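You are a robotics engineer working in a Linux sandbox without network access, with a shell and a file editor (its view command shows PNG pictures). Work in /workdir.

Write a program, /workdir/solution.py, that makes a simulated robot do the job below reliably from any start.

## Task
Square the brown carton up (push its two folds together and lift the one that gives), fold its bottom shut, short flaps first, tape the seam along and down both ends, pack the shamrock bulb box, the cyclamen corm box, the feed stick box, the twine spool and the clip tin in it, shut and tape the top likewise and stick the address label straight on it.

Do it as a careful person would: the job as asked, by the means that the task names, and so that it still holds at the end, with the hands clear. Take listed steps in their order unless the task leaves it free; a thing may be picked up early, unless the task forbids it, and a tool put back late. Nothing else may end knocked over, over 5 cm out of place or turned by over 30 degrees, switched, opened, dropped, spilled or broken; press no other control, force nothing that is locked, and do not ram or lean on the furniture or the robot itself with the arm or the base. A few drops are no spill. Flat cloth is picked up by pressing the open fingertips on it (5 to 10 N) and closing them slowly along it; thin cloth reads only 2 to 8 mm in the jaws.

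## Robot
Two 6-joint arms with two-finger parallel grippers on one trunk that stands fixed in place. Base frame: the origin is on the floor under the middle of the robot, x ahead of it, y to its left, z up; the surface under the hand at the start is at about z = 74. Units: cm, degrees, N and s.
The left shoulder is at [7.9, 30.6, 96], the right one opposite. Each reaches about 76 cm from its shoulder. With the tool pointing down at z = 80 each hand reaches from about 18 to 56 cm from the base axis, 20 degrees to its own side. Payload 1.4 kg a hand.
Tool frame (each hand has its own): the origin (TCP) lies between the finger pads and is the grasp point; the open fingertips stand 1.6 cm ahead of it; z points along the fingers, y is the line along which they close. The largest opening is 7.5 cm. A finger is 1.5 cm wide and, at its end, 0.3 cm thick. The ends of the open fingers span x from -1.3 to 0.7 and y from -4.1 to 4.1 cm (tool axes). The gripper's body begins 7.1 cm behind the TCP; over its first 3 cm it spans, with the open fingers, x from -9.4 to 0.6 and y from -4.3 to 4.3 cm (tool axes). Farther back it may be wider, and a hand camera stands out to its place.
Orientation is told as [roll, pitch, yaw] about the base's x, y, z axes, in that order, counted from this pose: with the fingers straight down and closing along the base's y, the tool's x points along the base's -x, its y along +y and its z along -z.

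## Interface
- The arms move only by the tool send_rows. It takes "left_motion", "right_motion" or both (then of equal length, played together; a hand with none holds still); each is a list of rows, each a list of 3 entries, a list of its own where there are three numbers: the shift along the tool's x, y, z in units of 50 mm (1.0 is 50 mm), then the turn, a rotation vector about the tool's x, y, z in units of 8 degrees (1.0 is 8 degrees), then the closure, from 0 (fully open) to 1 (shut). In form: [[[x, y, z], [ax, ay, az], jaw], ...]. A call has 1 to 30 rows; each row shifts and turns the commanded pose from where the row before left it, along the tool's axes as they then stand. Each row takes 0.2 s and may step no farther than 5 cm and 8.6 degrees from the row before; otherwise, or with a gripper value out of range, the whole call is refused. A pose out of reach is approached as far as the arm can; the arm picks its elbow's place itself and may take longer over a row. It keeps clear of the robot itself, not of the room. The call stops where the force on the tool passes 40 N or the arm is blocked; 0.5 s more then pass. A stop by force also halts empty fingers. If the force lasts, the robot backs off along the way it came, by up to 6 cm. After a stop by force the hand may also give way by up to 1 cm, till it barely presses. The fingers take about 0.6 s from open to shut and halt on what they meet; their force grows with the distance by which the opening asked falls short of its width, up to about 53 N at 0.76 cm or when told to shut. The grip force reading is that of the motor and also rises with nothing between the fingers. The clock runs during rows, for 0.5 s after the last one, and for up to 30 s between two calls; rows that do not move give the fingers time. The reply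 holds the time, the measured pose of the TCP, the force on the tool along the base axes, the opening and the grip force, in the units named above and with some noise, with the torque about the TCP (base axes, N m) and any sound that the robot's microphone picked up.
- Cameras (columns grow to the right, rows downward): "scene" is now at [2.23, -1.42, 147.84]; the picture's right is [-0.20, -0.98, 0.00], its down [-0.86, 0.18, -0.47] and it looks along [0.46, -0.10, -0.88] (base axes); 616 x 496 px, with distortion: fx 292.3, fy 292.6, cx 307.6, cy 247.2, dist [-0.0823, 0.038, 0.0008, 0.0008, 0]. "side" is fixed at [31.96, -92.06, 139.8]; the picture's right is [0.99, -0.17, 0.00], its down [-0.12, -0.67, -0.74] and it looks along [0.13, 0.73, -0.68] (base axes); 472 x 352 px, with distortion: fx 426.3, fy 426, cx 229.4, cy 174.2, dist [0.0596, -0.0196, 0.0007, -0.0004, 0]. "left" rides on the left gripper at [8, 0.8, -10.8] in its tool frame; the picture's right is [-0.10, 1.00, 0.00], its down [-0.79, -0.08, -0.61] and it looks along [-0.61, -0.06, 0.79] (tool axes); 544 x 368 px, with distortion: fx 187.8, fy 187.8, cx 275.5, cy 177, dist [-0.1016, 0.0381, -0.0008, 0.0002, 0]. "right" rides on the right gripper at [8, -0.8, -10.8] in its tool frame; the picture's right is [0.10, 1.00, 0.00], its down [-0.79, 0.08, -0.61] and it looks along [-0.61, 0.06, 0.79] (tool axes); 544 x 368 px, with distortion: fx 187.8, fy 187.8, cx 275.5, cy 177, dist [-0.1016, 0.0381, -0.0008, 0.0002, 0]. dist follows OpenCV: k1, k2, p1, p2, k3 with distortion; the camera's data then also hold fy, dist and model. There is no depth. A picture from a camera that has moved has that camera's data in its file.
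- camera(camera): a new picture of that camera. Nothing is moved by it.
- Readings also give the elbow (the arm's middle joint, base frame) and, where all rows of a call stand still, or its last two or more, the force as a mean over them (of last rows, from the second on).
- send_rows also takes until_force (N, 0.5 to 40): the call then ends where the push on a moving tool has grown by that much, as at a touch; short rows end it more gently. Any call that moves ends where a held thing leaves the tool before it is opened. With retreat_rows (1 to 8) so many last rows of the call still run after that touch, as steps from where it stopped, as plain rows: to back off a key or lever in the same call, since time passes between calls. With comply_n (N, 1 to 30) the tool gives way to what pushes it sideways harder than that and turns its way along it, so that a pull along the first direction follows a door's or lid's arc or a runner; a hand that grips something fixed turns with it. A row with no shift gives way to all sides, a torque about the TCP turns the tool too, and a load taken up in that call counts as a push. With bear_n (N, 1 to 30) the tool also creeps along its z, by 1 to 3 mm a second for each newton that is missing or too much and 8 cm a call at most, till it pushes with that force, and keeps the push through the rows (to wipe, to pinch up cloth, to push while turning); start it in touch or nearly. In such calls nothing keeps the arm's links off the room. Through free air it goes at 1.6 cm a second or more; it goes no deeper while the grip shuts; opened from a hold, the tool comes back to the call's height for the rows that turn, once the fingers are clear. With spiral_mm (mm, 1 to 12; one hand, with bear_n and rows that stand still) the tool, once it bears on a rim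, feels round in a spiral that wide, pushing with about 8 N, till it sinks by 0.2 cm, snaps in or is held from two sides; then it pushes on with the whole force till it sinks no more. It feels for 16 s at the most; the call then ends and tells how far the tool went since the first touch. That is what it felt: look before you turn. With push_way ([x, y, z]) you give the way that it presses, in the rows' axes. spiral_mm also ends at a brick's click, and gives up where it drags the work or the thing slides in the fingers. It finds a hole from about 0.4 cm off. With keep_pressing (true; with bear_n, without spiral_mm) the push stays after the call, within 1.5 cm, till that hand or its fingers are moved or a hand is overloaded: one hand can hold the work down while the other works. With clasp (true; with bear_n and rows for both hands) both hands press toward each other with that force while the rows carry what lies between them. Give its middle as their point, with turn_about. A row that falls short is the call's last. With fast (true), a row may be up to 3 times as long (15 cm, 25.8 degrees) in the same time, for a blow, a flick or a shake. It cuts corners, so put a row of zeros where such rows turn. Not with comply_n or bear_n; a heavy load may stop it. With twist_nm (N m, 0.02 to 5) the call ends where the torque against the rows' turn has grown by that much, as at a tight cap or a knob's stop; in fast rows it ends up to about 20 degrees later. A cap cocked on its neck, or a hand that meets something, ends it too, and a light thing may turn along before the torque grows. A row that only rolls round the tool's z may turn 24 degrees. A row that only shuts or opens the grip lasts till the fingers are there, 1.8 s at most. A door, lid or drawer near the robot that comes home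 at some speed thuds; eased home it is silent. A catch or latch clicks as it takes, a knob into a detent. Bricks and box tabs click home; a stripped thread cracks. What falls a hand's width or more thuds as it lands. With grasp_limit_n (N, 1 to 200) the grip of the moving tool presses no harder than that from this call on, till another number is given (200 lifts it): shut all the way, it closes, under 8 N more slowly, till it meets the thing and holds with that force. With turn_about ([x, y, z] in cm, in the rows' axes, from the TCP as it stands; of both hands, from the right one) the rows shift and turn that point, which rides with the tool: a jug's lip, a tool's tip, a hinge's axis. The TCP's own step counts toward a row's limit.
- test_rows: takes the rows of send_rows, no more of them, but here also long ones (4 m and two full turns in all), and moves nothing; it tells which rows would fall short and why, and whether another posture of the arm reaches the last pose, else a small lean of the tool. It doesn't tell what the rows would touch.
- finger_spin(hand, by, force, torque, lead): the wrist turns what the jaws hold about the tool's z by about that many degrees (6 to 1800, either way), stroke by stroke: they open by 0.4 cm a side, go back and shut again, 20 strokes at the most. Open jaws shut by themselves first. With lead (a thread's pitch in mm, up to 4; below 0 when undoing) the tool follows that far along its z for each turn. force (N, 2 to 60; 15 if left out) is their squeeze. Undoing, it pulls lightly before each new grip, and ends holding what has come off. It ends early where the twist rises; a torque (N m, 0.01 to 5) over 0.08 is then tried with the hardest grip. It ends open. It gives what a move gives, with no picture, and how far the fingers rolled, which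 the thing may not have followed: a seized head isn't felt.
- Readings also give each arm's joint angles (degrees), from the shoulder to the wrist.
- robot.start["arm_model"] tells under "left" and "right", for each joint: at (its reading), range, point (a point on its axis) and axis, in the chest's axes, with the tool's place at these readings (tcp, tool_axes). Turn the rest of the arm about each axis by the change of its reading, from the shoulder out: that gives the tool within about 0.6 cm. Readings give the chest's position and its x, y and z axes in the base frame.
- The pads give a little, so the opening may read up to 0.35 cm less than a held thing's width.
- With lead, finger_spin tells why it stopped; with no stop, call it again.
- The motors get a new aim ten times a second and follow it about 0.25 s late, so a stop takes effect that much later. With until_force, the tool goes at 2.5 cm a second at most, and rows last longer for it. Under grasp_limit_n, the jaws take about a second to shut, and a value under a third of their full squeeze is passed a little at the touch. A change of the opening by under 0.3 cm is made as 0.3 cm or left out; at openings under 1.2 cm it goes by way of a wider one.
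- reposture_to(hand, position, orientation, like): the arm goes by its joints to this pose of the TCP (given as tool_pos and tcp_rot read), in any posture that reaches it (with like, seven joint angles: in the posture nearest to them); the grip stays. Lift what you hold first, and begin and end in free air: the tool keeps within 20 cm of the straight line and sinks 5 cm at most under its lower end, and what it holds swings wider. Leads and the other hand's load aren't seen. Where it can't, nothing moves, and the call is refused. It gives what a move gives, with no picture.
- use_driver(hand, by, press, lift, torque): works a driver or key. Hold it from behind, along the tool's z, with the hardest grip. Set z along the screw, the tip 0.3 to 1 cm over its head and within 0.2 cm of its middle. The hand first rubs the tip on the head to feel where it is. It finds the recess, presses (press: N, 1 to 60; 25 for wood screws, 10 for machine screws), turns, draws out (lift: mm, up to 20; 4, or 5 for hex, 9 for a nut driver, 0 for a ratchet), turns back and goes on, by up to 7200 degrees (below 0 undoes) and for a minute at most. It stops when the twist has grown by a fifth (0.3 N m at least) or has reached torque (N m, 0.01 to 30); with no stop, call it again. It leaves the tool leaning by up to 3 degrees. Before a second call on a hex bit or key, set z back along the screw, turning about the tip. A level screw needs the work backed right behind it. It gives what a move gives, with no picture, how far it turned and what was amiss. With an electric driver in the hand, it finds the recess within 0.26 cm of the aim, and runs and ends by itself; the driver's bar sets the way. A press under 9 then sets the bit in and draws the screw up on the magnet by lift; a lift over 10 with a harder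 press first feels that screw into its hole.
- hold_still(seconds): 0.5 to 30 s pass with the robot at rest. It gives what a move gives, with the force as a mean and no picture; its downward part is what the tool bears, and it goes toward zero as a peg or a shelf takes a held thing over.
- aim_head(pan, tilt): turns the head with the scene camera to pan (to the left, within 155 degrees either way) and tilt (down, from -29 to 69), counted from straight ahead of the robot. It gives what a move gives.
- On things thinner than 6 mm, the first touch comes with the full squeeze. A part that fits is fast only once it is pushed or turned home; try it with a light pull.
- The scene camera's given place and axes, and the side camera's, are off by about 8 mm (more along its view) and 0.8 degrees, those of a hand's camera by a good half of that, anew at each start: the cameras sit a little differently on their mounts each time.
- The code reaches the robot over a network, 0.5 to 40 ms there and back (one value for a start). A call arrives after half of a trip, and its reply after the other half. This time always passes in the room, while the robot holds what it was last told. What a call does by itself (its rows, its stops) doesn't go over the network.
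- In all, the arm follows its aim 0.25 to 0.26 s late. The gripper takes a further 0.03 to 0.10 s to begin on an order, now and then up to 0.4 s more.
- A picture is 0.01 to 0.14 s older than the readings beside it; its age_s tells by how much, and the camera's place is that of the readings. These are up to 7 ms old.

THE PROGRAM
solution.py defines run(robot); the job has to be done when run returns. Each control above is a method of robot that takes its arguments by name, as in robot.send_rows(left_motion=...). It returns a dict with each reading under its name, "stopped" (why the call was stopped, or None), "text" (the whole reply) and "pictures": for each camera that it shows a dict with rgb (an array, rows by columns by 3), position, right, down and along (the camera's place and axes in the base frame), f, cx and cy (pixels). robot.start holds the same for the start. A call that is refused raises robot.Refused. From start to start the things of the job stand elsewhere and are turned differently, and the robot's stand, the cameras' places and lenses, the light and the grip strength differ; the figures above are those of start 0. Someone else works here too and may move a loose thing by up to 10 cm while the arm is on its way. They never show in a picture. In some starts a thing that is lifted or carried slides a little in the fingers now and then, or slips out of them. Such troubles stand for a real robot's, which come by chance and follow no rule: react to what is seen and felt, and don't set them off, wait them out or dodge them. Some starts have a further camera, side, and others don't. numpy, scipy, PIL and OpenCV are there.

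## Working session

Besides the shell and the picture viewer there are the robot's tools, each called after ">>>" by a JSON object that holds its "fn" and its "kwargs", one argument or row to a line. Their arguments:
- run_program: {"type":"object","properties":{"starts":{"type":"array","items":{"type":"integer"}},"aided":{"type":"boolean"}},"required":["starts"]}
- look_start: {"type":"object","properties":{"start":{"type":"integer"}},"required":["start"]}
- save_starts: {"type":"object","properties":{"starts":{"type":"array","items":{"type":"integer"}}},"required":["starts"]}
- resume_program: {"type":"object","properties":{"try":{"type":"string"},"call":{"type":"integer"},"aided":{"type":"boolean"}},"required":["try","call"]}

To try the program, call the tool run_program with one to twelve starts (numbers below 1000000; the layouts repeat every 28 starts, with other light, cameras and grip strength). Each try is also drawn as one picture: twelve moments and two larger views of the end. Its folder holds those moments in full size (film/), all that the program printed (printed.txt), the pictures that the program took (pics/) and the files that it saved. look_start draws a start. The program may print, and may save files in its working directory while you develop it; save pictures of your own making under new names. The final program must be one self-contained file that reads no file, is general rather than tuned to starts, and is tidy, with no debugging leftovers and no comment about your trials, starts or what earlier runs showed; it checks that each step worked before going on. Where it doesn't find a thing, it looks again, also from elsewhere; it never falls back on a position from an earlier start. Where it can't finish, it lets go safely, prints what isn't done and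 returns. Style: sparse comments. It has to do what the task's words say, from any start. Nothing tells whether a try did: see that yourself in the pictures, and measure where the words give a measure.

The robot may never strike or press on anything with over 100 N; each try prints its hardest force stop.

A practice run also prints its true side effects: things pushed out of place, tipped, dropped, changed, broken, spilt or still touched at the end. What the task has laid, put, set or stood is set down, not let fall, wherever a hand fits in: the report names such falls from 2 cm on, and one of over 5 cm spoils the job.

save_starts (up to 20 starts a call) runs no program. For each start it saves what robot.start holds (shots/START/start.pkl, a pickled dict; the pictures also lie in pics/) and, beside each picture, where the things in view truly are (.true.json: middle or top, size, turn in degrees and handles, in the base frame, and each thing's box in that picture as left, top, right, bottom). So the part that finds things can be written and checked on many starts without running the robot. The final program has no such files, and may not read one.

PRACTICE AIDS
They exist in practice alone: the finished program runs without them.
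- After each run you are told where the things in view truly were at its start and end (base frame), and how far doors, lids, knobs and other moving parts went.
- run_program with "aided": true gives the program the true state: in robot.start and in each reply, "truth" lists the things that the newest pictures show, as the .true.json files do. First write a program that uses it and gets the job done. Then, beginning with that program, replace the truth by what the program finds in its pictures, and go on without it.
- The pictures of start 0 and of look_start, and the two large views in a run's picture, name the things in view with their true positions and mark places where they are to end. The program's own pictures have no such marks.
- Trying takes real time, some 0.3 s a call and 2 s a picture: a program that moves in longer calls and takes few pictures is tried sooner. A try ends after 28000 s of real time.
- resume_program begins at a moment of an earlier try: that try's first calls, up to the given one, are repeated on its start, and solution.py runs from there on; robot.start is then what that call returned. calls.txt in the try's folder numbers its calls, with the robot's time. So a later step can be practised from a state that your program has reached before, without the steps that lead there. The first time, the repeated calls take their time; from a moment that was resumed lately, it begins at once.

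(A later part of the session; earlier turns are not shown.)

```bash
cd /workdir && cat src/m_job.py
```

```text
# ---- The job ----

PACK_WAY = -80


def tape_way(spot):
    """The gun has to pass the left arm, so the seam points nearly at that shoulder."""
    return bearing(vec(*spot, 0) - shoulder("left")) + np.interp(spot[1], (-32, -24), (1, 4))


def fold_way(spot):
    """The right fingers still stand square enough to the end wall to hold the limp tube."""
    return np.interp(spot[1], (-28, -24, -19), (-93, -85, PACK_WAY))


def roll_way(spot):
    """Both hands can stand square to the end walls."""
    return -92 + 0.9 * min(spot[1] + 19, 0)


def work_zones(spot):
    return [zone(spot, way, 0, 0, 24.7, 18) for way in (fold_way(spot), tape_way(spot))]


def roll_zones(spot):
    return [zone(spot, roll_way(spot), 0, 0, 24.7, 27.6)]


def packing_zones(spot):
    return [zone(spot, PACK_WAY, 0, 0, 24.7, 18), zone(spot + vec(2, 0), roll_way(spot), 0, 0, 24.7, 18)]


def left_hand_zones(spot):
    """Room at the left end wall, while that does not put the carton out of the left arm's reach."""
    return [zone(spot, -90, -18, 0, 13, 8)] if spot[1] > -28 else []


class Job(Labeller):
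    def __init__(self, robot):
        super().__init__(robot)
        self.zones, self.unfound = [], {}

    def prepare(self):
        self.survey()
        boxes, front = self.room.boxes, self.table[0]
        points = np.vstack([edge_points(boxes[key].corners()[[0, 2, 6, 4]], True)
                            for key in ("feeder", "feeder label")])

        def beside_feeder(x, zones):
            return next(vec(x, y)
                        for y in np.arange(-17, -90, -1) if min(z.distance(points).min() for z in zones((x, y))) > 3.5)

        self.roll_spot = beside_feeder(max(44, front + 17), roll_zones)
        self.spot = beside_feeder(max(43.5, front + 10), work_zones)
        if self.spot[1] < -24:
            self.spot = beside_feeder(max(41, front + 10), work_zones)
        self.pack_spot = beside_feeder(max(41, front + 8), lambda spot: packing_zones(spot) + left_hand_zones(spot))
        self.zones = roll_zones(self.roll_spot) + work_zones(self.spot) + packing_zones(self.pack_spot)
        self.parking = self.parking_place(self.zones + [boxes["poster"]])

    def open_up(self):
        slides = 0
        for _ in range(10):
            if self.carton.shear > 89 - 6 * self.overfolds:
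                return
            flat = self.opening_place((7 if self.cracks < 2 else 2.5) + 3 * slides)
            foot, way = flat.wall(0)[0], bearing(flat.axes[:, 0])
            swept = swept_zones([pose[:2] for pose in self.bracing(flat, skip=("item",))[0]], 0)
            self.clear(self.zones + swept + [zone(foot, way, 8.5, 0, 40, 26)])
            if flat is self.carton:
                if self.gun_gap(self.gun) < 1 and self.gun_gap(self.parking) > 2.8:
                    self.move_gun(self.parking)
                self.square()
                slides = 0
            else:
                self.slide(flat)
                slides += 1
        raise Failed("the carton does not open")

    def landing_cost(self, roll, spot):
        _, poses, opening, cost = self.clasp_plan(spot, roll_way(spot), roll, 2)
        blocking = self.in_the_way(swept_zones(poses["left"], opening), 0.8)
        return cost + 0.2 * np.linalg.norm(spot - self.pack_spot) + 4 * len(blocking)

    def stand(self, stance):
        """Rolls the carton a quarter turn at a time, well away from the table's edge."""
        for _ in range(5):
            if self.carton.stance == stance:
                return
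            self.bring(self.roll_spot, roll_way(self.roll_spot), 3)
            roll = max((90, -90), key=lambda a: self.carton.rolled(a).axes[:, 2] @ (Z * stance + X * 0.5))
            spot = self.roll_spot
            if self.carton.rolled(roll).stance == UPRIGHT:
                spots = [self.pack_spot + (dx, dy) for dy in (0, -5, -10)
                         for dx in (2, 5) if not dy or self.pack_spot[1] + dy > -33]
                spot = min(spots, key=partial(self.landing_cost, roll))
            self.carry(spot, roll_way(spot), roll, 2)
        raise Failed("the carton was not turned")

    def set_up(self, stance, within=2.0):
        self.stand(stance)
        self.bring(*((self.pack_spot, PACK_WAY) if stance == UPRIGHT else (self.spot, fold_way(self.spot))), within)

    def fold_flaps(self, stance, peak):
        for fold in (partial(self.fold_short, peak), self.fold_near):
            self.set_up(stance, 3.5)
            fold()

    def tape_seam(self, stance):
        if stance not in self.taped:
            self.stand(stance)
            self.move_gun(self.parking)
            self.bring(self.spot, tape_way(self.spot), 1.5)
            (self.hold_down if self.carton.shut else self.hold_shut)()
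            if not any(self.take_gun(WORK_GRIP) for _ in range(2)):
                raise Failed("the tape gun was not at its place")
            self.tape()
            self.lay_gun(self.parking)
        self.see_carton()

    def return_gun(self):
        """The arm may not reach the very place with the gun's weight in hand."""
        if self.home is not None:
            nearer = vec(*unit(shoulder("right")[:2] - self.home[:2]), 0)
            offsets = ((0, 0), (1.8, 0), (1.8, -17), (1.8, 17), (2.8, -21), (2.8, 21))
            self.move_gun(*(self.home + nearer * far + Z * angle for far, angle in offsets), far=3.8, angle=24)
            self.rest("right")

    def steps(self):
        def closing(end, stance, peak):
            return [(f"folding the {end} flaps", partial(self.fold_flaps, stance, peak)),
                    (f"shutting and taping the {end}", partial(self.tape_seam, stance))]

        return [("finding the things", self.prepare), ("squaring the carton", self.open_up),
                ("standing the carton up", partial(self.set_up, BOTTOM_UP)), *closing("bottom", BOTTOM_UP, 130),
                ("turning the carton over", partial(self.set_up, UPRIGHT)), ("packing", self.pack),
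                *closing("top", UPRIGHT, 126),
                ("sticking the label on", self.label), ("putting the tape gun back", self.return_gun)]

    def let_go(self, keep=None):
        """Stops all pressing, sets down what is held and takes the hands away."""
        rig = self.rig
        for hand in HANDS:
            if self.slipped(hand):
                self.unfound[self.loads[hand][0]] = rig.pose(hand)[0]
                self.unload(hand)
            rig.sync(hand)
        rig.follow({hand: [()] for hand in HANDS})
        for hand in set(HANDS) - set(self.loads):
            p, R, jaw, _ = rig.goal[hand]
            if jaw == 1 and rig.opening(hand) > 0.12:
                rig.move(hand, jaw=jaw_for(rig.opening(hand) + 1.5))
                rig.move(hand, p - R[:, 2] * 4.5, step=1)
            elif p[2] < TABLE + 16:
                rig.move(hand, p + Z * 2.5 - R[:, 2] * 1.5, step=1)
        if self.carton:
            carton = self.carton
            if carton.stance and carton.stance not in self.taped:
                self.carton = carton.folded(dict(enumerate(np.minimum(carton.flaps[carton.upper], (45, 80, 45, 80)))))
            with suppress(Failed):
                self.find_carton()
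        for name, _, put_back in list(self.loads.values()):
            if name != keep:
                put_back()
        self.rest(*sorted(HANDS, key=lambda hand: -rig.goal[hand][0][2]))

    def find_carton(self):
        """In whatever way it may have come to lie."""
        carton = self.carton
        if carton.limp and carton.stance == LYING:
            self.see_tube(carton, (carton.shear, 2, 25, 55, 88))
        else:
            folds = [(0, 0, 0, 0), (90, 90, 90, 90)] + [(a, 80, b, 80) for a, b in product((0, 32, 53), repeat=2)]
            sprung = [carton.folded(dict(enumerate(angles)))
                      for angles in folds if carton.stance and carton.stance not in self.taped]
            self.see_carton(*(carton.rolled(angle) for angle in (0, 90, -90)), *sprung, reach=8)

    def recover(self):
        self.let_go(keep="label")
        if not self.zones:
            return
        self.rest(*HANDS, poses=ASIDE)
        self.find_carton()
        cam = self.rig.look("scene")
        if "tape gun" not in self.unfound:
            self.see_gun(cam, self.gun, 15)
        for name, item in list(self.items.items()):
            if name not in self.packed and name not in self.unfound:
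                self.see_item(name, cam, item.middle, 12)
        for name, place in list(self.unfound.items()):
            self.find_fallen(name, place, cam)
            del self.unfound[name]

    def find_fallen(self, name, place, cam):
        self.tumbled.add(name)
        if name == "tape gun":
            self.seek(name, self.see_gun, vec(*place[:2], 0), 30, cam)
            if self.gun_edge:
                self.tip_gun()
                self.seek(name, self.see_gun, self.gun, 25)
            if self.gun_edge:
                raise Failed("the tape gun stands on edge")
            self.tumbled.remove(name)
        elif name in ITEMS:
            inside = np.abs((place - self.carton.middle) @ self.carton.axes[:, :2]) < (LONG / 2 + 2, WIDE / 2 + 2)
            if self.carton.stance == UPRIGHT and inside.all() and not self.see_item(name, cam, place, 30):
                self.packed[name] = slots_for(self.items[name], self.free_slots())[0]
            else:
                self.seek(name, partial(self.see_item, name), place, 30, cam)

    def attempt(self, name, step):
        for tries in range(8):
            try:
                if tries:
                    self.recover()
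                step()
                return True
            except Exception as trouble:
                print(f"Trouble in {name}: {trouble}.")
        with suppress(Exception):
            self.let_go()
        return False


def run(robot):
    job = Job(robot)
    *steps, tidying = job.steps()
    while steps and job.attempt(*steps[0]):
        steps.pop(0)
    if not job.attempt(*tidying):
        steps.append(tidying)
    if steps:
        print("Not done: " + "; ".join(name for name, _ in steps) + ".")
    else:
        print("The parcel is packed, taped and labelled.")
```

```bash
cd /workdir && cat src/*.py > solution.py && python3 -c "import solution" && grep -n "truth\|open(\|pickle" solution.py; wc solution.py; head -30 solution.py
```

```text
  2628  16778 130813 solution.py
"""Erects a flat carton, tapes its bottom, packs it, tapes its top and labels it.

Units are cm, degrees and N, in the base frame. The head and the arms are first calibrated from pictures of the table.
Things are found by fitting their outlines to pictures; forces come from aiming the soft joints past what is touched.
"""
import re
from contextlib import suppress
from functools import cached_property, lru_cache, partial
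from itertools import product

import cv2
import numpy as np
from scipy.optimize import least_squares
from scipy.spatial.distance import cdist
from scipy.spatial.transform import Rotation

HANDS = ("left", "right")
X, Y, Z = np.eye(3)
DOWN = np.diag([-1.0, 1.0, -1.0])


def vec(*a):
    return np.array(a, float)


def unit(v):
    v = np.asarray(v, float)
    return v / np.linalg.norm(v)
```

>>> {"fn": "run_program", "kwargs": {
  "starts": [218,219,220,221,222,223,224,225,226,227,228,229]
}}

```text
start 218: the program ran to its end; ended at 1357 s after 533 calls; force stops 0; side effects: none; picture: runs/133_start218/film.png
truly, at the start (base frame, cm): shamrock bulb box middle [32.6, 2.1, 76.0], turned -173.0 degrees; brown carton inside top [40.0, -21.5, 82.8], turned -90.0 degrees; cyclamen corm box middle [43.8, -2.7, 76.0], turned 130.0 degrees; feed stick box middle [31.0, 14.8, 75.2], turned 34.0 degrees; twine spool middle [43.9, 17.0, 75.9], turned 64.0 degrees; clip tin middle [60.2, 10.9, 75.5], turned 3.0 degrees; address label middle [54.0, -1.0, 81.5], turned -90.0 degrees; brown carton front bottom flap middle [35.1, -21.5, 74.2], turned to 0.0 degrees (shut 90.0, open 0.0); brown carton left bottom flap middle [35.5, -18.0, 74.9], turned to 0.0 degrees (shut 90.0, open 0.0); brown carton left wall middle [44.5, -18.0, 74.9], turned to 2.0 degrees (shut 90.0, open 0.0); brown carton back bottom flap middle [35.1, -38.5, 75.2], turned to 0.0 degrees (shut 90.0, open 0.0); brown carton back wall middle [44.5, -38.5, 75.2], turned to 178.0 degrees (shut 90.0, open 0.0); brown carton right bottom flap middle [35.5, -42.0, 74.5], turned to -0.0 degrees (shut 90.0, open 0.0); brown carton front top flap middle [53.9, -21.5, 74.2], turned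 to 0.0 degrees (shut 90.0, open 0.0); brown carton left top flap middle [53.5, -18.0, 74.9], turned to 0.0 degrees (shut 90.0, open 0.0); brown carton right wall middle [44.5, -42.0, 74.5], turned to 2.0 degrees (shut 90.0, open 0.0)
truly, at the end (base frame, cm): brown carton middle [50.0, -18.8, 79.2], turned -49.0 degrees; shamrock bulb box middle [50.0, -26.0, 76.7], turned 130.0 degrees; brown carton inside top [43.5, -24.4, 74.8], turned -49.0 degrees; cyclamen corm box middle [45.6, -30.7, 76.7], turned 132.0 degrees; feed stick box middle [42.2, -17.2, 75.9], turned 132.0 degrees; twine spool middle [37.0, -20.7, 76.6], turned 176.0 degrees; clip tin middle [41.3, -24.9, 75.8], turned 33.0 degrees; address label middle [40.3, -25.7, 84.5], turned -136.0 degrees; spider plantlet middle [44.9, 58.3, 79.8], turned 90.0 degrees; brown carton back wall middle [36.9, -30.1, 79.2], turned to 89.9 degrees (shut 90.0, open 0.0); brown carton back top flap middle [40.1, -27.3, 84.3], turned to 90.2 degrees (shut 90.0, open 0.0); red tape gun middle [45.3, -64.7, 76.9], turned 9.0 degrees; spider plantlet middle [51.9, 58.3, 79.8], turned 90.0 degrees; brown carton right top flap middle [48.6, -30.4, 83.9], turned to 89.9 degrees (shut 90.0, open 0.0); blue vial middle [46.5, 69.0, 78.1], turned 90.0 degrees; brown carton right wall middle [51.4, -33.7, 79.2], turned to 90.1 degrees (shut 90.0, open 0.0)
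truly, parts that move: brown carton front bottom flap turns from 90 (shut) to 0 (open) degrees: 0 at the start, -1.2 to 90.3 on the way, 90 at the end; brown carton left bottom flap turns from 90 (shut) to 0 (open) degrees: 0 at the start, 0 to 128.8 on the way, 89.7 at the end; brown carton left wall turns from 90 (shut) to 0 (open) degrees: 2 at the start, 2 to 111.2 on the way, 90.1 at the end; brown carton back bottom flap turns from 90 (shut) to 0 (open) degrees: 0 at the start, -0.2 to 90.3 on the way, 90 at the end; brown carton back wall turns from 90 (shut) to 0 (open) degrees: 178 at the start, 45 to 178 on the way, 89.9 at the end; brown carton right bottom flap turns from 90 (shut) to 0 (open) degrees: -0 at the start, -0 to 129.7 on the way, 89.7 at the end; brown carton front top flap turns from 90 (shut) to 0 (open) degrees: 0 at the start, -0.9 to 90.3 on the way, 90.2 at the end; brown carton left top flap turns from 90 (shut) to 0 (open) degrees: 0 at the start, 0 to 127.1 on the way, 89.9 at the end
The parcel is packed, taped and labelled.

start 219: the program ran to its end; ended at 1370 s after 539 calls; force stops 0; side effects: none; picture: runs/133_start219/film.png
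truly, at the start (base frame, cm): brown carton middle [39.5, -8.0, 74.2], turned -71.0 degrees; shamrock bulb box middle [34.4, 37.1, 76.0], turned 129.0 degrees; brown carton inside top [35.3, -9.5, 82.8], turned -71.0 degrees; cyclamen corm box middle [31.7, 14.5, 76.0], turned 91.0 degrees; feed stick box middle [39.5, 18.7, 75.2], turned 87.0 degrees; twine spool middle [44.5, 32.8, 75.9], turned -45.0 degrees; clip tin middle [56.2, 25.7, 75.5], turned -61.0 degrees; address label middle [56.1, 13.2, 81.5], turned -105.0 degrees; brown carton left bottom flap middle [29.8, -7.6, 74.9], turned to 0.0 degrees (shut 90.0, open 0.0); brown carton front bottom flap middle [30.6, -11.1, 74.2], turned to 0.0 degrees (shut 90.0, open 0.0); brown carton left wall middle [38.3, -4.7, 74.9], turned to 2.0 degrees (shut 90.0, open 0.0); brown carton back bottom flap middle [36.1, -27.1, 75.2], turned to 0.0 degrees (shut 90.0, open 0.0); label feeder middle [58.6, 12.5, 77.7], turned -105.0 degrees; brown carton left top flap middle [46.8, -1.8, 74.9], turned to 0.0 degrees (shut 90.0, open 0.0); brown carton front top flap middle [48.4, -5.0, 74.2], turned to 0.0 degrees (shut 90.0, open 0.0); brown carton back wall middle [45.0, -24.1, 75.2], turned to 178.0 degrees (shut 90.0, open 0.0)
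truly, at the end (base frame, cm): brown carton middle [48.9, -12.9, 79.2], turned -44.0 degrees; shamrock bulb box middle [49.7, -20.5, 76.7], turned -43.0 degrees; brown carton inside top [42.9, -19.2, 74.8], turned -44.0 degrees; cyclamen corm box middle [45.7, -25.2, 76.7], turned -42.0 degrees; feed stick box middle [41.3, -12.0, 75.9], turned 133.0 degrees; twine spool middle [40.8, -19.8, 76.2], turned 71.0 degrees; clip tin middle [36.3, -15.9, 76.2], turned -45.0 degrees; address label middle [40.2, -22.2, 84.5], turned -131.0 degrees; red tape gun middle [48.9, -53.5, 76.9], turned 29.0 degrees; brown carton back wall middle [36.9, -25.5, 79.2], turned to 90.3 degrees (shut 90.0, open 0.0); brown carton back top flap middle [39.9, -22.4, 84.3], turned to 90.2 degrees (shut 90.0, open 0.0); spider plantlet middle [44.8, 73.3, 79.8], turned 90.0 degrees; brown carton right top flap middle [48.6, -24.7, 83.9], turned to 90.0 degrees (shut 90.0, open 0.0); spider plantlet middle [51.8, 73.3, 79.8], turned 90.0 degrees; brown carton back bottom flap middle [39.9, -22.4, 74.2], turned to 90.0 degrees (shut 90.0, open 0.0); brown carton left top flap middle [37.2, -13.8, 83.9], turned to 90.0 degrees (shut 90.0, open 0.0)
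truly, parts that move: brown carton left bottom flap turns from 90 (shut) to 0 (open) degrees: 0 at the start, 0 to 127.3 on the way, 89.7 at the end; brown carton front bottom flap turns from 90 (shut) to 0 (open) degrees: 0 at the start, -1.5 to 90.3 on the way, 90 at the end; brown carton left wall turns from 90 (shut) to 0 (open) degrees: 2 at the start, 2 to 135 on the way, 89.7 at the end; brown carton back bottom flap turns from 90 (shut) to 0 (open) degrees: 0 at the start, -1.5 to 90.3 on the way, 90 at the end; brown carton left top flap turns from 90 (shut) to 0 (open) degrees: 0 at the start, 0 to 128.2 on the way, 90 at the end; brown carton front top flap turns from 90 (shut) to 0 (open) degrees: 0 at the start, 0 to 90.3 on the way, 90.2 at the end; brown carton back wall turns from 90 (shut) to 0 (open) degrees: 178 at the start, 45 to 178 on the way, 90.3 at the end; brown carton back top flap turns from 90 (shut) to 0 (open) degrees: 0 at the start, -1.7 to 90.3 on the way, 90.2 at the end
The parcel is packed, taped and labelled.

start 220: the program ran to its end; ended at 1372 s after 558 calls; force stops 0; side effects: none; picture: runs/133_start220/film.png
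truly, at the start (base frame, cm): brown carton middle [40.5, -20.9, 74.2], turned -92.0 degrees; shamrock bulb box middle [26.9, 2.4, 76.0], turned 89.0 degrees; brown carton inside top [36.0, -20.8, 82.8], turned -92.0 degrees; cyclamen corm box middle [40.1, 0.9, 76.0], turned -140.0 degrees; feed stick box middle [40.1, 26.4, 75.2], turned -155.0 degrees; twine spool middle [37.2, 11.4, 75.9], turned -105.0 degrees; clip tin middle [25.1, 18.6, 75.5], turned 91.0 degrees; address label middle [52.7, 3.1, 81.5], turned -112.0 degrees; brown carton left bottom flap middle [31.6, -17.1, 74.9], turned to 0.0 degrees (shut 90.0, open 0.0); brown carton left wall middle [40.6, -17.4, 74.9], turned to 2.0 degrees (shut 90.0, open 0.0); brown carton front bottom flap middle [31.1, -20.6, 74.2], turned to 0.0 degrees (shut 90.0, open 0.0); brown carton left top flap middle [49.6, -17.7, 74.9], turned to 0.0 degrees (shut 90.0, open 0.0); brown carton front top flap middle [49.9, -21.2, 74.2], turned to 0.0 degrees (shut 90.0, open 0.0); brown carton back bottom flap middle [30.6, -37.6, 75.2], turned to 0.0 degrees (shut 90.0, open 0.0); spider plantlet middle [39.9, 63.3, 79.8], turned 90.0 degrees; brown carton back wall middle [40.0, -37.9, 75.2], turned to 178.0 degrees (shut 90.0, open 0.0)
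truly, at the end (base frame, cm): shamrock bulb box middle [50.4, -22.9, 76.7], turned -44.0 degrees; brown carton inside top [43.3, -21.1, 74.8], turned -46.0 degrees; cyclamen corm box middle [45.7, -27.3, 76.7], turned -44.0 degrees; feed stick box middle [41.3, -13.8, 75.9], turned 135.0 degrees; twine spool middle [36.2, -17.4, 76.6], turned 30.0 degrees; clip tin middle [41.3, -21.9, 75.8], turned 146.0 degrees; address label middle [40.2, -23.8, 84.5], turned -133.0 degrees; spider plantlet middle [39.9, 63.3, 79.8], turned 90.0 degrees; spider plantlet middle [46.9, 63.3, 79.8], turned 90.0 degrees; red tape gun middle [44.0, -64.1, 76.9], turned 20.0 degrees; brown carton back wall middle [37.0, -27.2, 79.2], turned to 89.9 degrees (shut 90.0, open 0.0); brown carton back top flap middle [40.1, -24.1, 84.3], turned to 90.2 degrees (shut 90.0, open 0.0); cuttings block middle [50.5, 63.5, 76.1], turned -90.0 degrees; purple cutting middle [54.0, 63.8, 79.8], turned 90.0 degrees; blue vial middle [41.5, 74.0, 78.1], turned 90.0 degrees; brown carton right top flap middle [48.8, -26.7, 83.9], turned to 90.0 degrees (shut 90.0, open 0.0)
truly, parts that move: brown carton left bottom flap turns from 90 (shut) to 0 (open) degrees: 0 at the start, 0 to 132 on the way, 89.7 at the end; brown carton left wall turns from 90 (shut) to 0 (open) degrees: 2 at the start, 2 to 135 on the way, 90.1 at the end; brown carton front bottom flap turns from 90 (shut) to 0 (open) degrees: 0 at the start, -0.4 to 90.3 on the way, 90 at the end; brown carton left top flap turns from 90 (shut) to 0 (open) degrees: 0 at the start, 0 to 127.8 on the way, 90 at the end; brown carton front top flap turns from 90 (shut) to 0 (open) degrees: 0 at the start, 0 to 90.3 on the way, 90.2 at the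 end; brown carton back bottom flap turns from 90 (shut) to 0 (open) degrees: 0 at the start, 0 to 90.3 on the way, 90 at the end; brown carton back wall turns from 90 (shut) to 0 (open) degrees: 178 at the start, 45 to 178 on the way, 89.9 at the end; brown carton right bottom flap turns from 90 (shut) to 0 (open) degrees: -0 at the start, -0 to 128.4 on the way, 89.7 at the end
Trouble in shutting and taping the bottom: the tape gun has slipped from the right hand.
Trouble in shutting and taping the top: the tape gun has slipped from the right hand.
The parcel is packed, taped and labelled.

start 221: the program ran to its end; ended at 1541 s after 584 calls; force stops 0; side effects: none; picture: runs/133_start221/film.png
truly, at the start (base frame, cm): brown carton middle [49.6, -24.2, 74.2], turned -70.0 degrees; shamrock bulb box middle [45.1, 9.9, 76.0], turned 62.0 degrees; brown carton inside top [45.4, -25.8, 82.8], turned -70.0 degrees; cyclamen corm box middle [72.7, 14.5, 76.0], turned 65.0 degrees; feed stick box middle [39.6, 26.8, 75.2], turned 88.0 degrees; twine spool middle [59.6, 18.9, 75.9], turned 159.0 degrees; clip tin middle [39.7, -5.6, 75.5], turned 16.0 degrees; address label middle [55.4, 5.4, 81.5], turned -101.0 degrees; brown carton left bottom flap middle [40.0, -24.0, 74.9], turned to 0.0 degrees (shut 90.0, open 0.0); brown carton front bottom flap middle [40.8, -27.5, 74.2], turned to 0.0 degrees (shut 90.0, open 0.0); brown carton left wall middle [48.4, -20.9, 74.9], turned to 2.0 degrees (shut 90.0, open 0.0); brown carton back bottom flap middle [46.7, -43.4, 75.2], turned to 0.0 degrees (shut 90.0, open 0.0); brown carton left top flap middle [56.8, -17.8, 74.9], turned to 0.0 degrees (shut 90.0, open 0.0); brown carton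 front top flap middle [58.4, -21.0, 74.2], turned to 0.0 degrees (shut 90.0, open 0.0); brown carton back wall middle [55.5, -40.1, 75.2], turned to 178.0 degrees (shut 90.0, open 0.0); spider plantlet middle [49.9, 63.3, 79.8], turned 90.0 degrees
truly, at the end (base frame, cm): brown carton middle [48.1, -12.6, 79.2], turned -41.0 degrees; shamrock bulb box middle [49.0, -20.0, 76.7], turned -42.0 degrees; brown carton inside top [42.3, -19.1, 74.8], turned -41.0 degrees; cyclamen corm box middle [45.0, -25.1, 76.7], turned -38.0 degrees; feed stick box middle [40.3, -12.4, 75.9], turned 139.0 degrees; twine spool middle [40.5, -20.0, 76.2], turned 98.0 degrees; clip tin middle [35.3, -16.3, 76.2], turned -67.0 degrees; address label middle [39.2, -21.7, 84.5], turned -130.0 degrees; brown carton back wall middle [36.5, -25.6, 79.2], turned to 89.9 degrees (shut 90.0, open 0.0); spider plantlet middle [49.9, 63.3, 79.8], turned 90.0 degrees; brown carton back top flap middle [39.4, -22.4, 84.3], turned to 90.2 degrees (shut 90.0, open 0.0); brown carton right top flap middle [48.2, -24.3, 83.9], turned to 90.0 degrees (shut 90.0, open 0.0); spider plantlet middle [56.9, 63.3, 79.8], turned 90.0 degrees; red tape gun middle [53.6, -63.5, 76.9], turned 3.0 degrees; brown carton back bottom flap middle [39.4, -22.4, 74.2], turned to 90.0 degrees (shut 90.0, open 0.0); brown carton left top flap middle [36.4, -13.9, 83.9], turned to 90.0 degrees (shut 90.0, open 0.0)
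truly, parts that move: brown carton left bottom flap turns from 90 (shut) to 0 (open) degrees: 0 at the start, 0 to 131.1 on the way, 89.7 at the end; brown carton front bottom flap turns from 90 (shut) to 0 (open) degrees: 0 at the start, 0 to 90.3 on the way, 90 at the end; brown carton left wall turns from 90 (shut) to 0 (open) degrees: 2 at the start, 2 to 135 on the way, 90.1 at the end; brown carton back bottom flap turns from 90 (shut) to 0 (open) degrees: 0 at the start, 0 to 90.3 on the way, 90 at the end; brown carton left top flap turns from 90 (shut) to 0 (open) degrees: 0 at the start, 0 to 127.4 on the way, 90 at the end; brown carton front top flap turns from 90 (shut) to 0 (open) degrees: 0 at the start, 0 to 90.3 on the way, 90.2 at the end; brown carton back wall turns from 90 (shut) to 0 (open) degrees: 178 at the start, 45 to 178 on the way, 89.9 at the end; brown carton back top flap turns from 90 (shut) to 0 (open) degrees: 0 at the start, -2.1 to 90.3 on the way, 90.2 at the end
Trouble in shutting and taping the bottom: the carton slid away under the far flap.
The parcel is packed, taped and labelled.

start 222: the program ran to its end; ended at 1312 s after 525 calls; force stops 0; side effects: none; picture: runs/133_start222/film.png
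truly, at the start (base frame, cm): shamrock bulb box middle [29.8, 9.8, 76.0], turned 135.0 degrees; brown carton inside top [40.0, -11.5, 82.8], turned -90.0 degrees; cyclamen corm box middle [53.1, 26.8, 76.0], turned -66.0 degrees; feed stick box middle [42.3, 6.1, 75.2], turned 45.0 degrees; twine spool middle [41.9, 28.6, 75.9], turned 108.0 degrees; clip tin middle [64.7, 22.4, 75.5], turned -34.0 degrees; address label middle [54.0, 9.0, 81.5], turned -90.0 degrees; brown carton left bottom flap middle [35.5, -8.0, 74.9], turned to 0.0 degrees (shut 90.0, open 0.0); brown carton front bottom flap middle [35.1, -11.5, 74.2], turned to 0.0 degrees (shut 90.0, open 0.0); brown carton left wall middle [44.5, -8.0, 74.9], turned to 2.0 degrees (shut 90.0, open 0.0); brown carton back bottom flap middle [35.1, -28.5, 75.2], turned to 0.0 degrees (shut 90.0, open 0.0); brown carton right bottom flap middle [35.5, -32.0, 74.5], turned to -0.0 degrees (shut 90.0, open 0.0); brown carton back wall middle [44.5, -28.5, 75.2], turned to 178.0 degrees (shut 90.0, open 0.0); brown carton left top flap middle [53.5, -8.0, 74.9], turned to 0.0 degrees (shut 90.0, open 0.0); brown carton front top flap middle [53.9, -11.5, 74.2], turned to 0.0 degrees (shut 90.0, open 0.0); brown carton right wall middle [44.5, -32.0, 74.5], turned to 2.0 degrees (shut 90.0, open 0.0)
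truly, at the end (base frame, cm): brown carton middle [47.5, -13.2, 79.2], turned -41.0 degrees; shamrock bulb box middle [48.3, -20.6, 76.7], turned 138.0 degrees; brown carton inside top [41.7, -19.7, 74.8], turned -41.0 degrees; cyclamen corm box middle [44.7, -25.8, 76.7], turned 140.0 degrees; feed stick box middle [39.5, -12.3, 75.9], turned -41.0 degrees; clip tin middle [35.0, -16.5, 76.2], turned -16.0 degrees; address label middle [38.3, -22.0, 84.5], turned -131.0 degrees; red tape gun middle [44.9, -54.3, 76.9], turned 10.0 degrees; brown carton back wall middle [36.0, -26.3, 79.2], turned to 90.1 degrees (shut 90.0, open 0.0); brown carton back top flap middle [38.8, -23.0, 84.3], turned to 90.2 degrees (shut 90.0, open 0.0); spider plantlet middle [44.8, 68.3, 79.8], turned 90.0 degrees; brown carton right top flap middle [47.6, -24.9, 83.9], turned to 90.0 degrees (shut 90.0, open 0.0); spider plantlet middle [51.8, 68.3, 79.8], turned 90.0 degrees; brown carton right wall middle [50.9, -27.8, 79.2], turned to 89.9 degrees (shut 90.0, open 0.0); brown carton back bottom flap middle [38.8, -23.0, 74.2], turned to 90.0 degrees (shut 90.0, open 0.0); brown carton left top flap middle [35.8, -14.6, 83.9], turned to 90.0 degrees (shut 90.0, open 0.0)
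truly, parts that move: brown carton left bottom flap turns from 90 (shut) to 0 (open) degrees: 0 at the start, 0 to 128.3 on the way, 89.7 at the end; brown carton front bottom flap turns from 90 (shut) to 0 (open) degrees: 0 at the start, -0.2 to 90.3 on the way, 90 at the end; brown carton left wall turns from 90 (shut) to 0 (open) degrees: 2 at the start, 2 to 110.5 on the way, 89.9 at the end; brown carton back bottom flap turns from 90 (shut) to 0 (open) degrees: 0 at the start, 0 to 90.3 on the way, 90 at the end; brown carton right bottom flap turns from 90 (shut) to 0 (open) degrees: -0 at the start, -0 to 127.4 on the way, 89.7 at the end; brown carton back wall turns from 90 (shut) to 0 (open) degrees: 178 at the start, 45 to 178 on the way, 90.1 at the end; brown carton left top flap turns from 90 (shut) to 0 (open) degrees: 0 at the start, 0 to 126.1 on the way, 90 at the end; brown carton front top flap turns from 90 (shut) to 0 (open) degrees: 0 at the start, 0 to 90.3 on the way, 90.2 at the end
Trouble in putting the tape gun back: the tape gun has slipped from the right hand.
The parcel is packed, taped and labelled.

start 223: the program ran to its end; ended at 1379 s after 538 calls; force stops 0; side effects: none; picture: runs/133_start223/film.png
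truly, at the start (base frame, cm): shamrock bulb box middle [48.0, 11.1, 76.0], turned 163.0 degrees; brown carton inside top [45.1, -14.2, 82.8], turned -89.0 degrees; cyclamen corm box middle [64.0, 28.0, 76.0], turned -97.0 degrees; feed stick box middle [47.8, 24.0, 75.2], turned -131.0 degrees; twine spool middle [61.0, 16.8, 75.9], turned 116.0 degrees; clip tin middle [69.3, 18.8, 75.5], turned -114.0 degrees; address label middle [59.9, 4.5, 81.5], turned -92.0 degrees; brown carton left bottom flap middle [40.5, -10.8, 74.9], turned to 0.0 degrees (shut 90.0, open 0.0); brown carton front bottom flap middle [40.2, -14.3, 74.2], turned to 0.0 degrees (shut 90.0, open 0.0); brown carton left wall middle [49.5, -10.6, 74.9], turned to 2.0 degrees (shut 90.0, open 0.0); brown carton back bottom flap middle [40.6, -31.3, 75.2], turned to 0.0 degrees (shut 90.0, open 0.0); brown carton right bottom flap middle [41.1, -34.8, 74.5], turned to -0.0 degrees (shut 90.0, open 0.0); brown carton back wall middle [50.0, -31.1, 75.2], turned to 178.0 degrees (shut 90.0, open 0.0); brown carton left top flap middle [58.5, -10.3, 74.9], turned to 0.0 degrees (shut 90.0, open 0.0); brown carton front top flap middle [59.0, -13.8, 74.2], turned to 0.0 degrees (shut 90.0, open 0.0); brown carton right wall middle [50.1, -34.6, 74.5], turned to 2.0 degrees (shut 90.0, open 0.0)
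truly, at the end (base frame, cm): brown carton middle [50.1, -11.4, 79.2], turned -41.0 degrees; shamrock bulb box middle [51.3, -18.8, 76.7], turned 139.0 degrees; brown carton inside top [44.4, -18.0, 74.8], turned -41.0 degrees; cyclamen corm box middle [47.8, -24.1, 76.7], turned 139.0 degrees; feed stick box middle [42.3, -10.5, 75.9], turned -39.0 degrees; twine spool middle [37.9, -14.4, 76.6], turned -166.0 degrees; clip tin middle [43.7, -18.9, 75.8], turned -76.0 degrees; address label middle [41.5, -20.4, 84.5], turned -128.0 degrees; brown carton back wall middle [38.8, -24.6, 79.2], turned to 90.1 degrees (shut 90.0, open 0.0); brown carton back top flap middle [41.6, -21.3, 84.3], turned to 90.2 degrees (shut 90.0, open 0.0); spider plantlet middle [54.9, 63.3, 79.8], turned 90.0 degrees; red tape gun middle [54.6, -54.2, 76.9], turned 0.0 degrees; brown carton right top flap middle [50.4, -23.1, 83.9], turned to 90.0 degrees (shut 90.0, open 0.0)
truly, parts that move: brown carton left bottom flap turns from 90 (shut) to 0 (open) degrees: 0 at the start, 0 to 132.7 on the way, 89.7 at the end; brown carton front bottom flap turns from 90 (shut) to 0 (open) degrees: 0 at the start, -0.9 to 90.3 on the way, 90 at the end; brown carton left wall turns from 90 (shut) to 0 (open) degrees: 2 at the start, 2 to 110.2 on the way, 89.9 at the end; brown carton back bottom flap turns from 90 (shut) to 0 (open) degrees: 0 at the start, 0 to 90.3 on the way, 90 at the end; brown carton right bottom flap turns from 90 (shut) to 0 (open) degrees: -0 at the start, -0 to 129.2 on the way, 89.7 at the end; brown carton back wall turns from 90 (shut) to 0 (open) degrees: 178 at the start, 45 to 178 on the way, 90.1 at the end; brown carton left top flap turns from 90 (shut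) to 0 (open) degrees: 0 at the start, 0 to 126.5 on the way, 90 at the end; brown carton front top flap turns from 90 (shut) to 0 (open) degrees: 0 at the start, 0 to 90.3 on the way, 90.2 at the end
The parcel is packed, taped and labelled.

start 224: the program ran to its end; ended at 1349 s after 537 calls; force stops 0; side effects: none; picture: runs/133_start224/film.png
truly, at the start (base frame, cm): brown carton middle [42.2, -27.3, 74.2], turned -89.0 degrees; shamrock bulb box middle [46.5, 17.8, 76.0], turned -52.0 degrees; brown carton inside top [37.8, -27.4, 82.8], turned -89.0 degrees; cyclamen corm box middle [48.0, -6.2, 76.0], turned 93.0 degrees; feed stick box middle [40.2, 1.1, 75.2], turned 100.0 degrees; twine spool middle [35.6, -8.7, 75.9], turned -150.0 degrees; clip tin middle [49.7, 4.9, 75.5], turned -59.0 degrees; address label middle [63.3, -5.1, 81.5], turned -101.0 degrees; brown carton left bottom flap middle [33.2, -24.0, 74.9], turned to 0.0 degrees (shut 90.0, open 0.0); brown carton front bottom flap middle [32.8, -27.5, 74.2], turned to 0.0 degrees (shut 90.0, open 0.0); brown carton left wall middle [42.1, -23.8, 74.9], turned to 2.0 degrees (shut 90.0, open 0.0); brown carton back bottom flap middle [33.1, -44.5, 75.2], turned to 0.0 degrees (shut 90.0, open 0.0); spider plantlet middle [49.9, 53.3, 79.8], turned 90.0 degrees; brown carton back wall middle [42.5, -44.3, 75.2], turned to 178.0 degrees (shut 90.0, open 0.0); brown carton left top flap middle [51.1, -23.7, 74.9], turned to 0.0 degrees (shut 90.0, open 0.0); brown carton front top flap middle [51.6, -27.2, 74.2], turned to 0.0 degrees (shut 90.0, open 0.0)
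truly, at the end (base frame, cm): brown carton middle [49.0, -12.8, 79.2], turned -43.0 degrees; brown carton inside top [43.1, -19.2, 74.8], turned -43.0 degrees; cyclamen corm box middle [46.1, -25.2, 76.7], turned -39.0 degrees; feed stick box middle [41.3, -11.8, 75.9], turned -42.0 degrees; twine spool middle [37.0, -16.3, 76.6], turned 47.0 degrees; clip tin middle [41.6, -20.1, 75.8], turned 57.0 degrees; address label middle [39.7, -21.5, 84.5], turned -131.0 degrees; spider plantlet middle [49.9, 53.3, 79.8], turned 90.0 degrees; brown carton back wall middle [37.2, -25.6, 79.2], turned to 90.3 degrees (shut 90.0, open 0.0); brown carton back top flap middle [40.2, -22.4, 84.3], turned to 90.2 degrees (shut 90.0, open 0.0); spider plantlet middle [56.9, 53.3, 79.8], turned 90.0 degrees; blue vial middle [51.5, 64.0, 78.1], turned 90.0 degrees; brown carton right top flap middle [48.9, -24.5, 83.9], turned to 90.0 degrees (shut 90.0, open 0.0); blue vial middle [57.5, 64.0, 78.1], turned 90.0 degrees; brown carton right wall middle [52.1, -27.5, 79.2], turned to 89.7 degrees (shut 90.0, open 0.0); brown carton back bottom flap middle [40.2, -22.4, 74.2], turned to 90.0 degrees (shut 90.0, open 0.0)
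truly, parts that move: brown carton left bottom flap turns from 90 (shut) to 0 (open) degrees: 0 at the start, 0 to 131.4 on the way, 89.7 at the end; brown carton front bottom flap turns from 90 (shut) to 0 (open) degrees: 0 at the start, -1 to 90.3 on the way, 90 at the end; brown carton left wall turns from 90 (shut) to 0 (open) degrees: 2 at the start, 2 to 135 on the way, 89.7 at the end; brown carton back bottom flap turns from 90 (shut) to 0 (open) degrees: 0 at the start, 0 to 90.3 on the way, 90 at the end; brown carton back wall turns from 90 (shut) to 0 (open) degrees: 178 at the start, 45 to 178 on the way, 90.3 at the end; brown carton left top flap turns from 90 (shut) to 0 (open) degrees: 0 at the start, 0 to 124.1 on the way, 90 at the end; brown carton front top flap turns from 90 (shut) to 0 (open) degrees: 0 at the start, -0.4 to 90.3 on the way, 90.2 at the end; brown carton back top flap turns from 90 (shut) to 0 (open) degrees: 0 at the start, -1.7 to 90.3 on the way, 90.2 at the end
The parcel is packed, taped and labelled.

start 225: the program ran to its end; ended at 1369 s after 525 calls; force stops 0; side effects: none; picture: runs/133_start225/film.png
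truly, at the start (base frame, cm): shamrock bulb box middle [29.9, 14.8, 76.0], turned 151.0 degrees; brown carton inside top [42.0, -8.8, 82.8], turned -107.0 degrees; cyclamen corm box middle [41.7, 11.7, 76.0], turned -35.0 degrees; feed stick box middle [41.4, 38.5, 75.2], turned 9.0 degrees; twine spool middle [73.2, 20.1, 75.9], turned -72.0 degrees; clip tin middle [42.0, 26.0, 75.5], turned -90.0 degrees; address label middle [54.6, 17.4, 81.5], turned -67.0 degrees; brown carton front bottom flap middle [37.3, -7.3, 74.2], turned to 0.0 degrees (shut 90.0, open 0.0); brown carton left bottom flap middle [38.7, -4.1, 74.9], turned to 0.0 degrees (shut 90.0, open 0.0); brown carton back bottom flap middle [32.2, -23.5, 75.2], turned to 0.0 degrees (shut 90.0, open 0.0); brown carton left wall middle [47.3, -6.8, 74.9], turned to 2.0 degrees (shut 90.0, open 0.0); brown carton right bottom flap middle [31.5, -27.0, 74.5], turned to -0.0 degrees (shut 90.0, open 0.0); brown carton back wall middle [41.1, -26.3, 75.2], turned to 178.0 degrees (shut 90.0, open 0.0); brown carton right wall middle [40.1, -29.7, 74.5], turned to 2.0 degrees (shut 90.0, open 0.0); brown carton left top flap middle [55.9, -9.4, 74.9], turned to 0.0 degrees (shut 90.0, open 0.0); brown carton front top flap middle [55.2, -12.9, 74.2], turned to 0.0 degrees (shut 90.0, open 0.0)
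truly, at the end (base frame, cm): shamrock bulb box middle [47.9, -21.2, 76.7], turned 139.0 degrees; brown carton inside top [41.0, -19.9, 74.8], turned -44.0 degrees; cyclamen corm box middle [43.5, -26.1, 76.7], turned -40.0 degrees; feed stick box middle [38.9, -12.6, 75.9], turned 139.0 degrees; twine spool middle [39.3, -20.9, 76.2], turned -43.0 degrees; clip tin middle [34.3, -16.8, 76.2], turned -94.0 degrees; address label middle [38.5, -23.1, 84.5], turned -133.0 degrees; brown carton back wall middle [35.0, -26.2, 79.2], turned to 90.3 degrees (shut 90.0, open 0.0); brown carton back top flap middle [38.0, -23.1, 84.3], turned to 90.2 degrees (shut 90.0, open 0.0); brown carton right top flap middle [46.7, -25.4, 83.9], turned to 90.0 degrees (shut 90.0, open 0.0); red tape gun middle [53.2, -47.0, 76.9], turned -3.0 degrees; brown carton right wall middle [49.8, -28.4, 79.2], turned to 89.7 degrees (shut 90.0, open 0.0); brown carton back bottom flap middle [38.0, -23.1, 74.2], turned to 90.0 degrees (shut 90.0, open 0.0); brown carton left top flap middle [35.3, -14.5, 83.9], turned to 90.0 degrees (shut 90.0, open 0.0); brown carton front top flap middle [44.0, -16.8, 84.3], turned to 90.2 degrees (shut 90.0, open 0.0); brown carton right bottom flap middle [46.7, -25.4, 74.5], turned to 89.7 degrees (shut 90.0, open 0.0)
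truly, parts that move: brown carton front bottom flap turns from 90 (shut) to 0 (open) degrees: 0 at the start, -0.4 to 90.3 on the way, 90 at the end; brown carton left bottom flap turns from 90 (shut) to 0 (open) degrees: 0 at the start, 0 to 131.4 on the way, 89.7 at the end; brown carton back bottom flap turns from 90 (shut) to 0 (open) degrees: 0 at the start, 0 to 90.3 on the way, 90 at the end; brown carton left wall turns from 90 (shut) to 0 (open) degrees: 2 at the start, 2 to 110.1 on the way, 89.7 at the end; brown carton right bottom flap turns from 90 (shut) to 0 (open) degrees: -0 at the start, -0 to 128 on the way, 89.7 at the end; brown carton back wall turns from 90 (shut) to 0 (open) degrees: 178 at the start, 45 to 178 on the way, 90.3 at the end; brown carton right wall turns from 90 (shut) to 0 (open) degrees: 2 at the start, 2 to 135 on the way, 89.7 at the end; brown carton left top flap turns from 90 (shut) to 0 (open) degrees: 0 at the start, 0 to 127.8 on the way, 90 at the end
The parcel is packed, taped and labelled.

start 226: the program ran to its end; ended at 1401 s after 553 calls; force stops 0; side effects: none; picture: runs/133_start226/film.png
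truly, at the start (base frame, cm): shamrock bulb box middle [59.7, 20.5, 76.0], turned 99.0 degrees; brown carton inside top [47.6, -21.7, 82.8], turned -97.0 degrees; cyclamen corm box middle [48.9, 2.1, 76.0], turned -167.0 degrees; feed stick box middle [55.7, 10.1, 75.2], turned -175.0 degrees; twine spool middle [55.4, -5.6, 75.9], turned -93.0 degrees; clip tin middle [71.7, 20.4, 75.5], turned -76.0 degrees; address label middle [67.8, -2.4, 81.5], turned -113.0 degrees; brown carton front bottom flap middle [42.7, -21.2, 74.2], turned to 0.0 degrees (shut 90.0, open 0.0); brown carton left bottom flap middle [43.5, -17.7, 74.9], turned to 0.0 degrees (shut 90.0, open 0.0); brown carton back bottom flap middle [40.8, -38.0, 75.2], turned to 0.0 degrees (shut 90.0, open 0.0); brown carton left wall middle [52.5, -18.8, 74.9], turned to 2.0 degrees (shut 90.0, open 0.0); brown carton back wall middle [50.1, -39.1, 75.2], turned to 178.0 degrees (shut 90.0, open 0.0); spider plantlet middle [54.9, 58.3, 79.8], turned 90.0 degrees; brown carton left top flap middle [61.4, -19.8, 74.9], turned to 0.0 degrees (shut 90.0, open 0.0); brown carton front top flap middle [61.4, -23.3, 74.2], turned to 0.0 degrees (shut 90.0, open 0.0); brown carton back top flap middle [59.4, -40.2, 75.2], turned to 0.0 degrees (shut 90.0, open 0.0)
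truly, at the end (base frame, cm): shamrock bulb box middle [51.5, -20.0, 76.7], turned 141.0 degrees; brown carton inside top [44.0, -18.7, 74.8], turned -42.0 degrees; cyclamen corm box middle [47.1, -24.8, 76.7], turned 142.0 degrees; feed stick box middle [42.2, -11.2, 75.9], turned -40.0 degrees; twine spool middle [37.4, -15.1, 76.6], turned -16.0 degrees; clip tin middle [42.6, -19.4, 75.8], turned -77.0 degrees; address label middle [40.9, -20.9, 84.5], turned -130.0 degrees; brown carton back wall middle [38.1, -25.1, 79.2], turned to 89.9 degrees (shut 90.0, open 0.0); spider plantlet middle [54.9, 58.3, 79.8], turned 90.0 degrees; brown carton back top flap middle [41.0, -21.9, 84.3], turned to 90.2 degrees (shut 90.0, open 0.0); brown carton right top flap middle [49.8, -23.9, 83.9], turned to 90.0 degrees (shut 90.0, open 0.0)
truly, parts that move: brown carton front bottom flap turns from 90 (shut) to 0 (open) degrees: 0 at the start, -1.3 to 90.3 on the way, 90 at the end; brown carton left bottom flap turns from 90 (shut) to 0 (open) degrees: 0 at the start, 0 to 130.8 on the way, 89.7 at the end; brown carton back bottom flap turns from 90 (shut) to 0 (open) degrees: 0 at the start, 0 to 90.3 on the way, 90 at the end; brown carton left wall turns from 90 (shut) to 0 (open) degrees: 2 at the start, 2 to 135 on the way, 90.1 at the end; brown carton back wall turns from 90 (shut) to 0 (open) degrees: 178 at the start, 45 to 178 on the way, 89.9 at the end; brown carton left top flap turns from 90 (shut) to 0 (open) degrees: 0 at the start, 0 to 127.8 on the way, 90 at the end; brown carton front top flap turns from 90 (shut) to 0 (open) degrees: 0 at the start, 0 to 90.3 on the way, 90.2 at the end; brown carton back top flap turns from 90 (shut) to 0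 (open) degrees: 0 at the start, -1.7 to 90.3 on the way, 90.2 at the end
The parcel is packed, taped and labelled.

start 227: the program ran to its end; ended at 1350 s after 528 calls; force stops 0; side effects: none; picture: runs/133_start227/film.png
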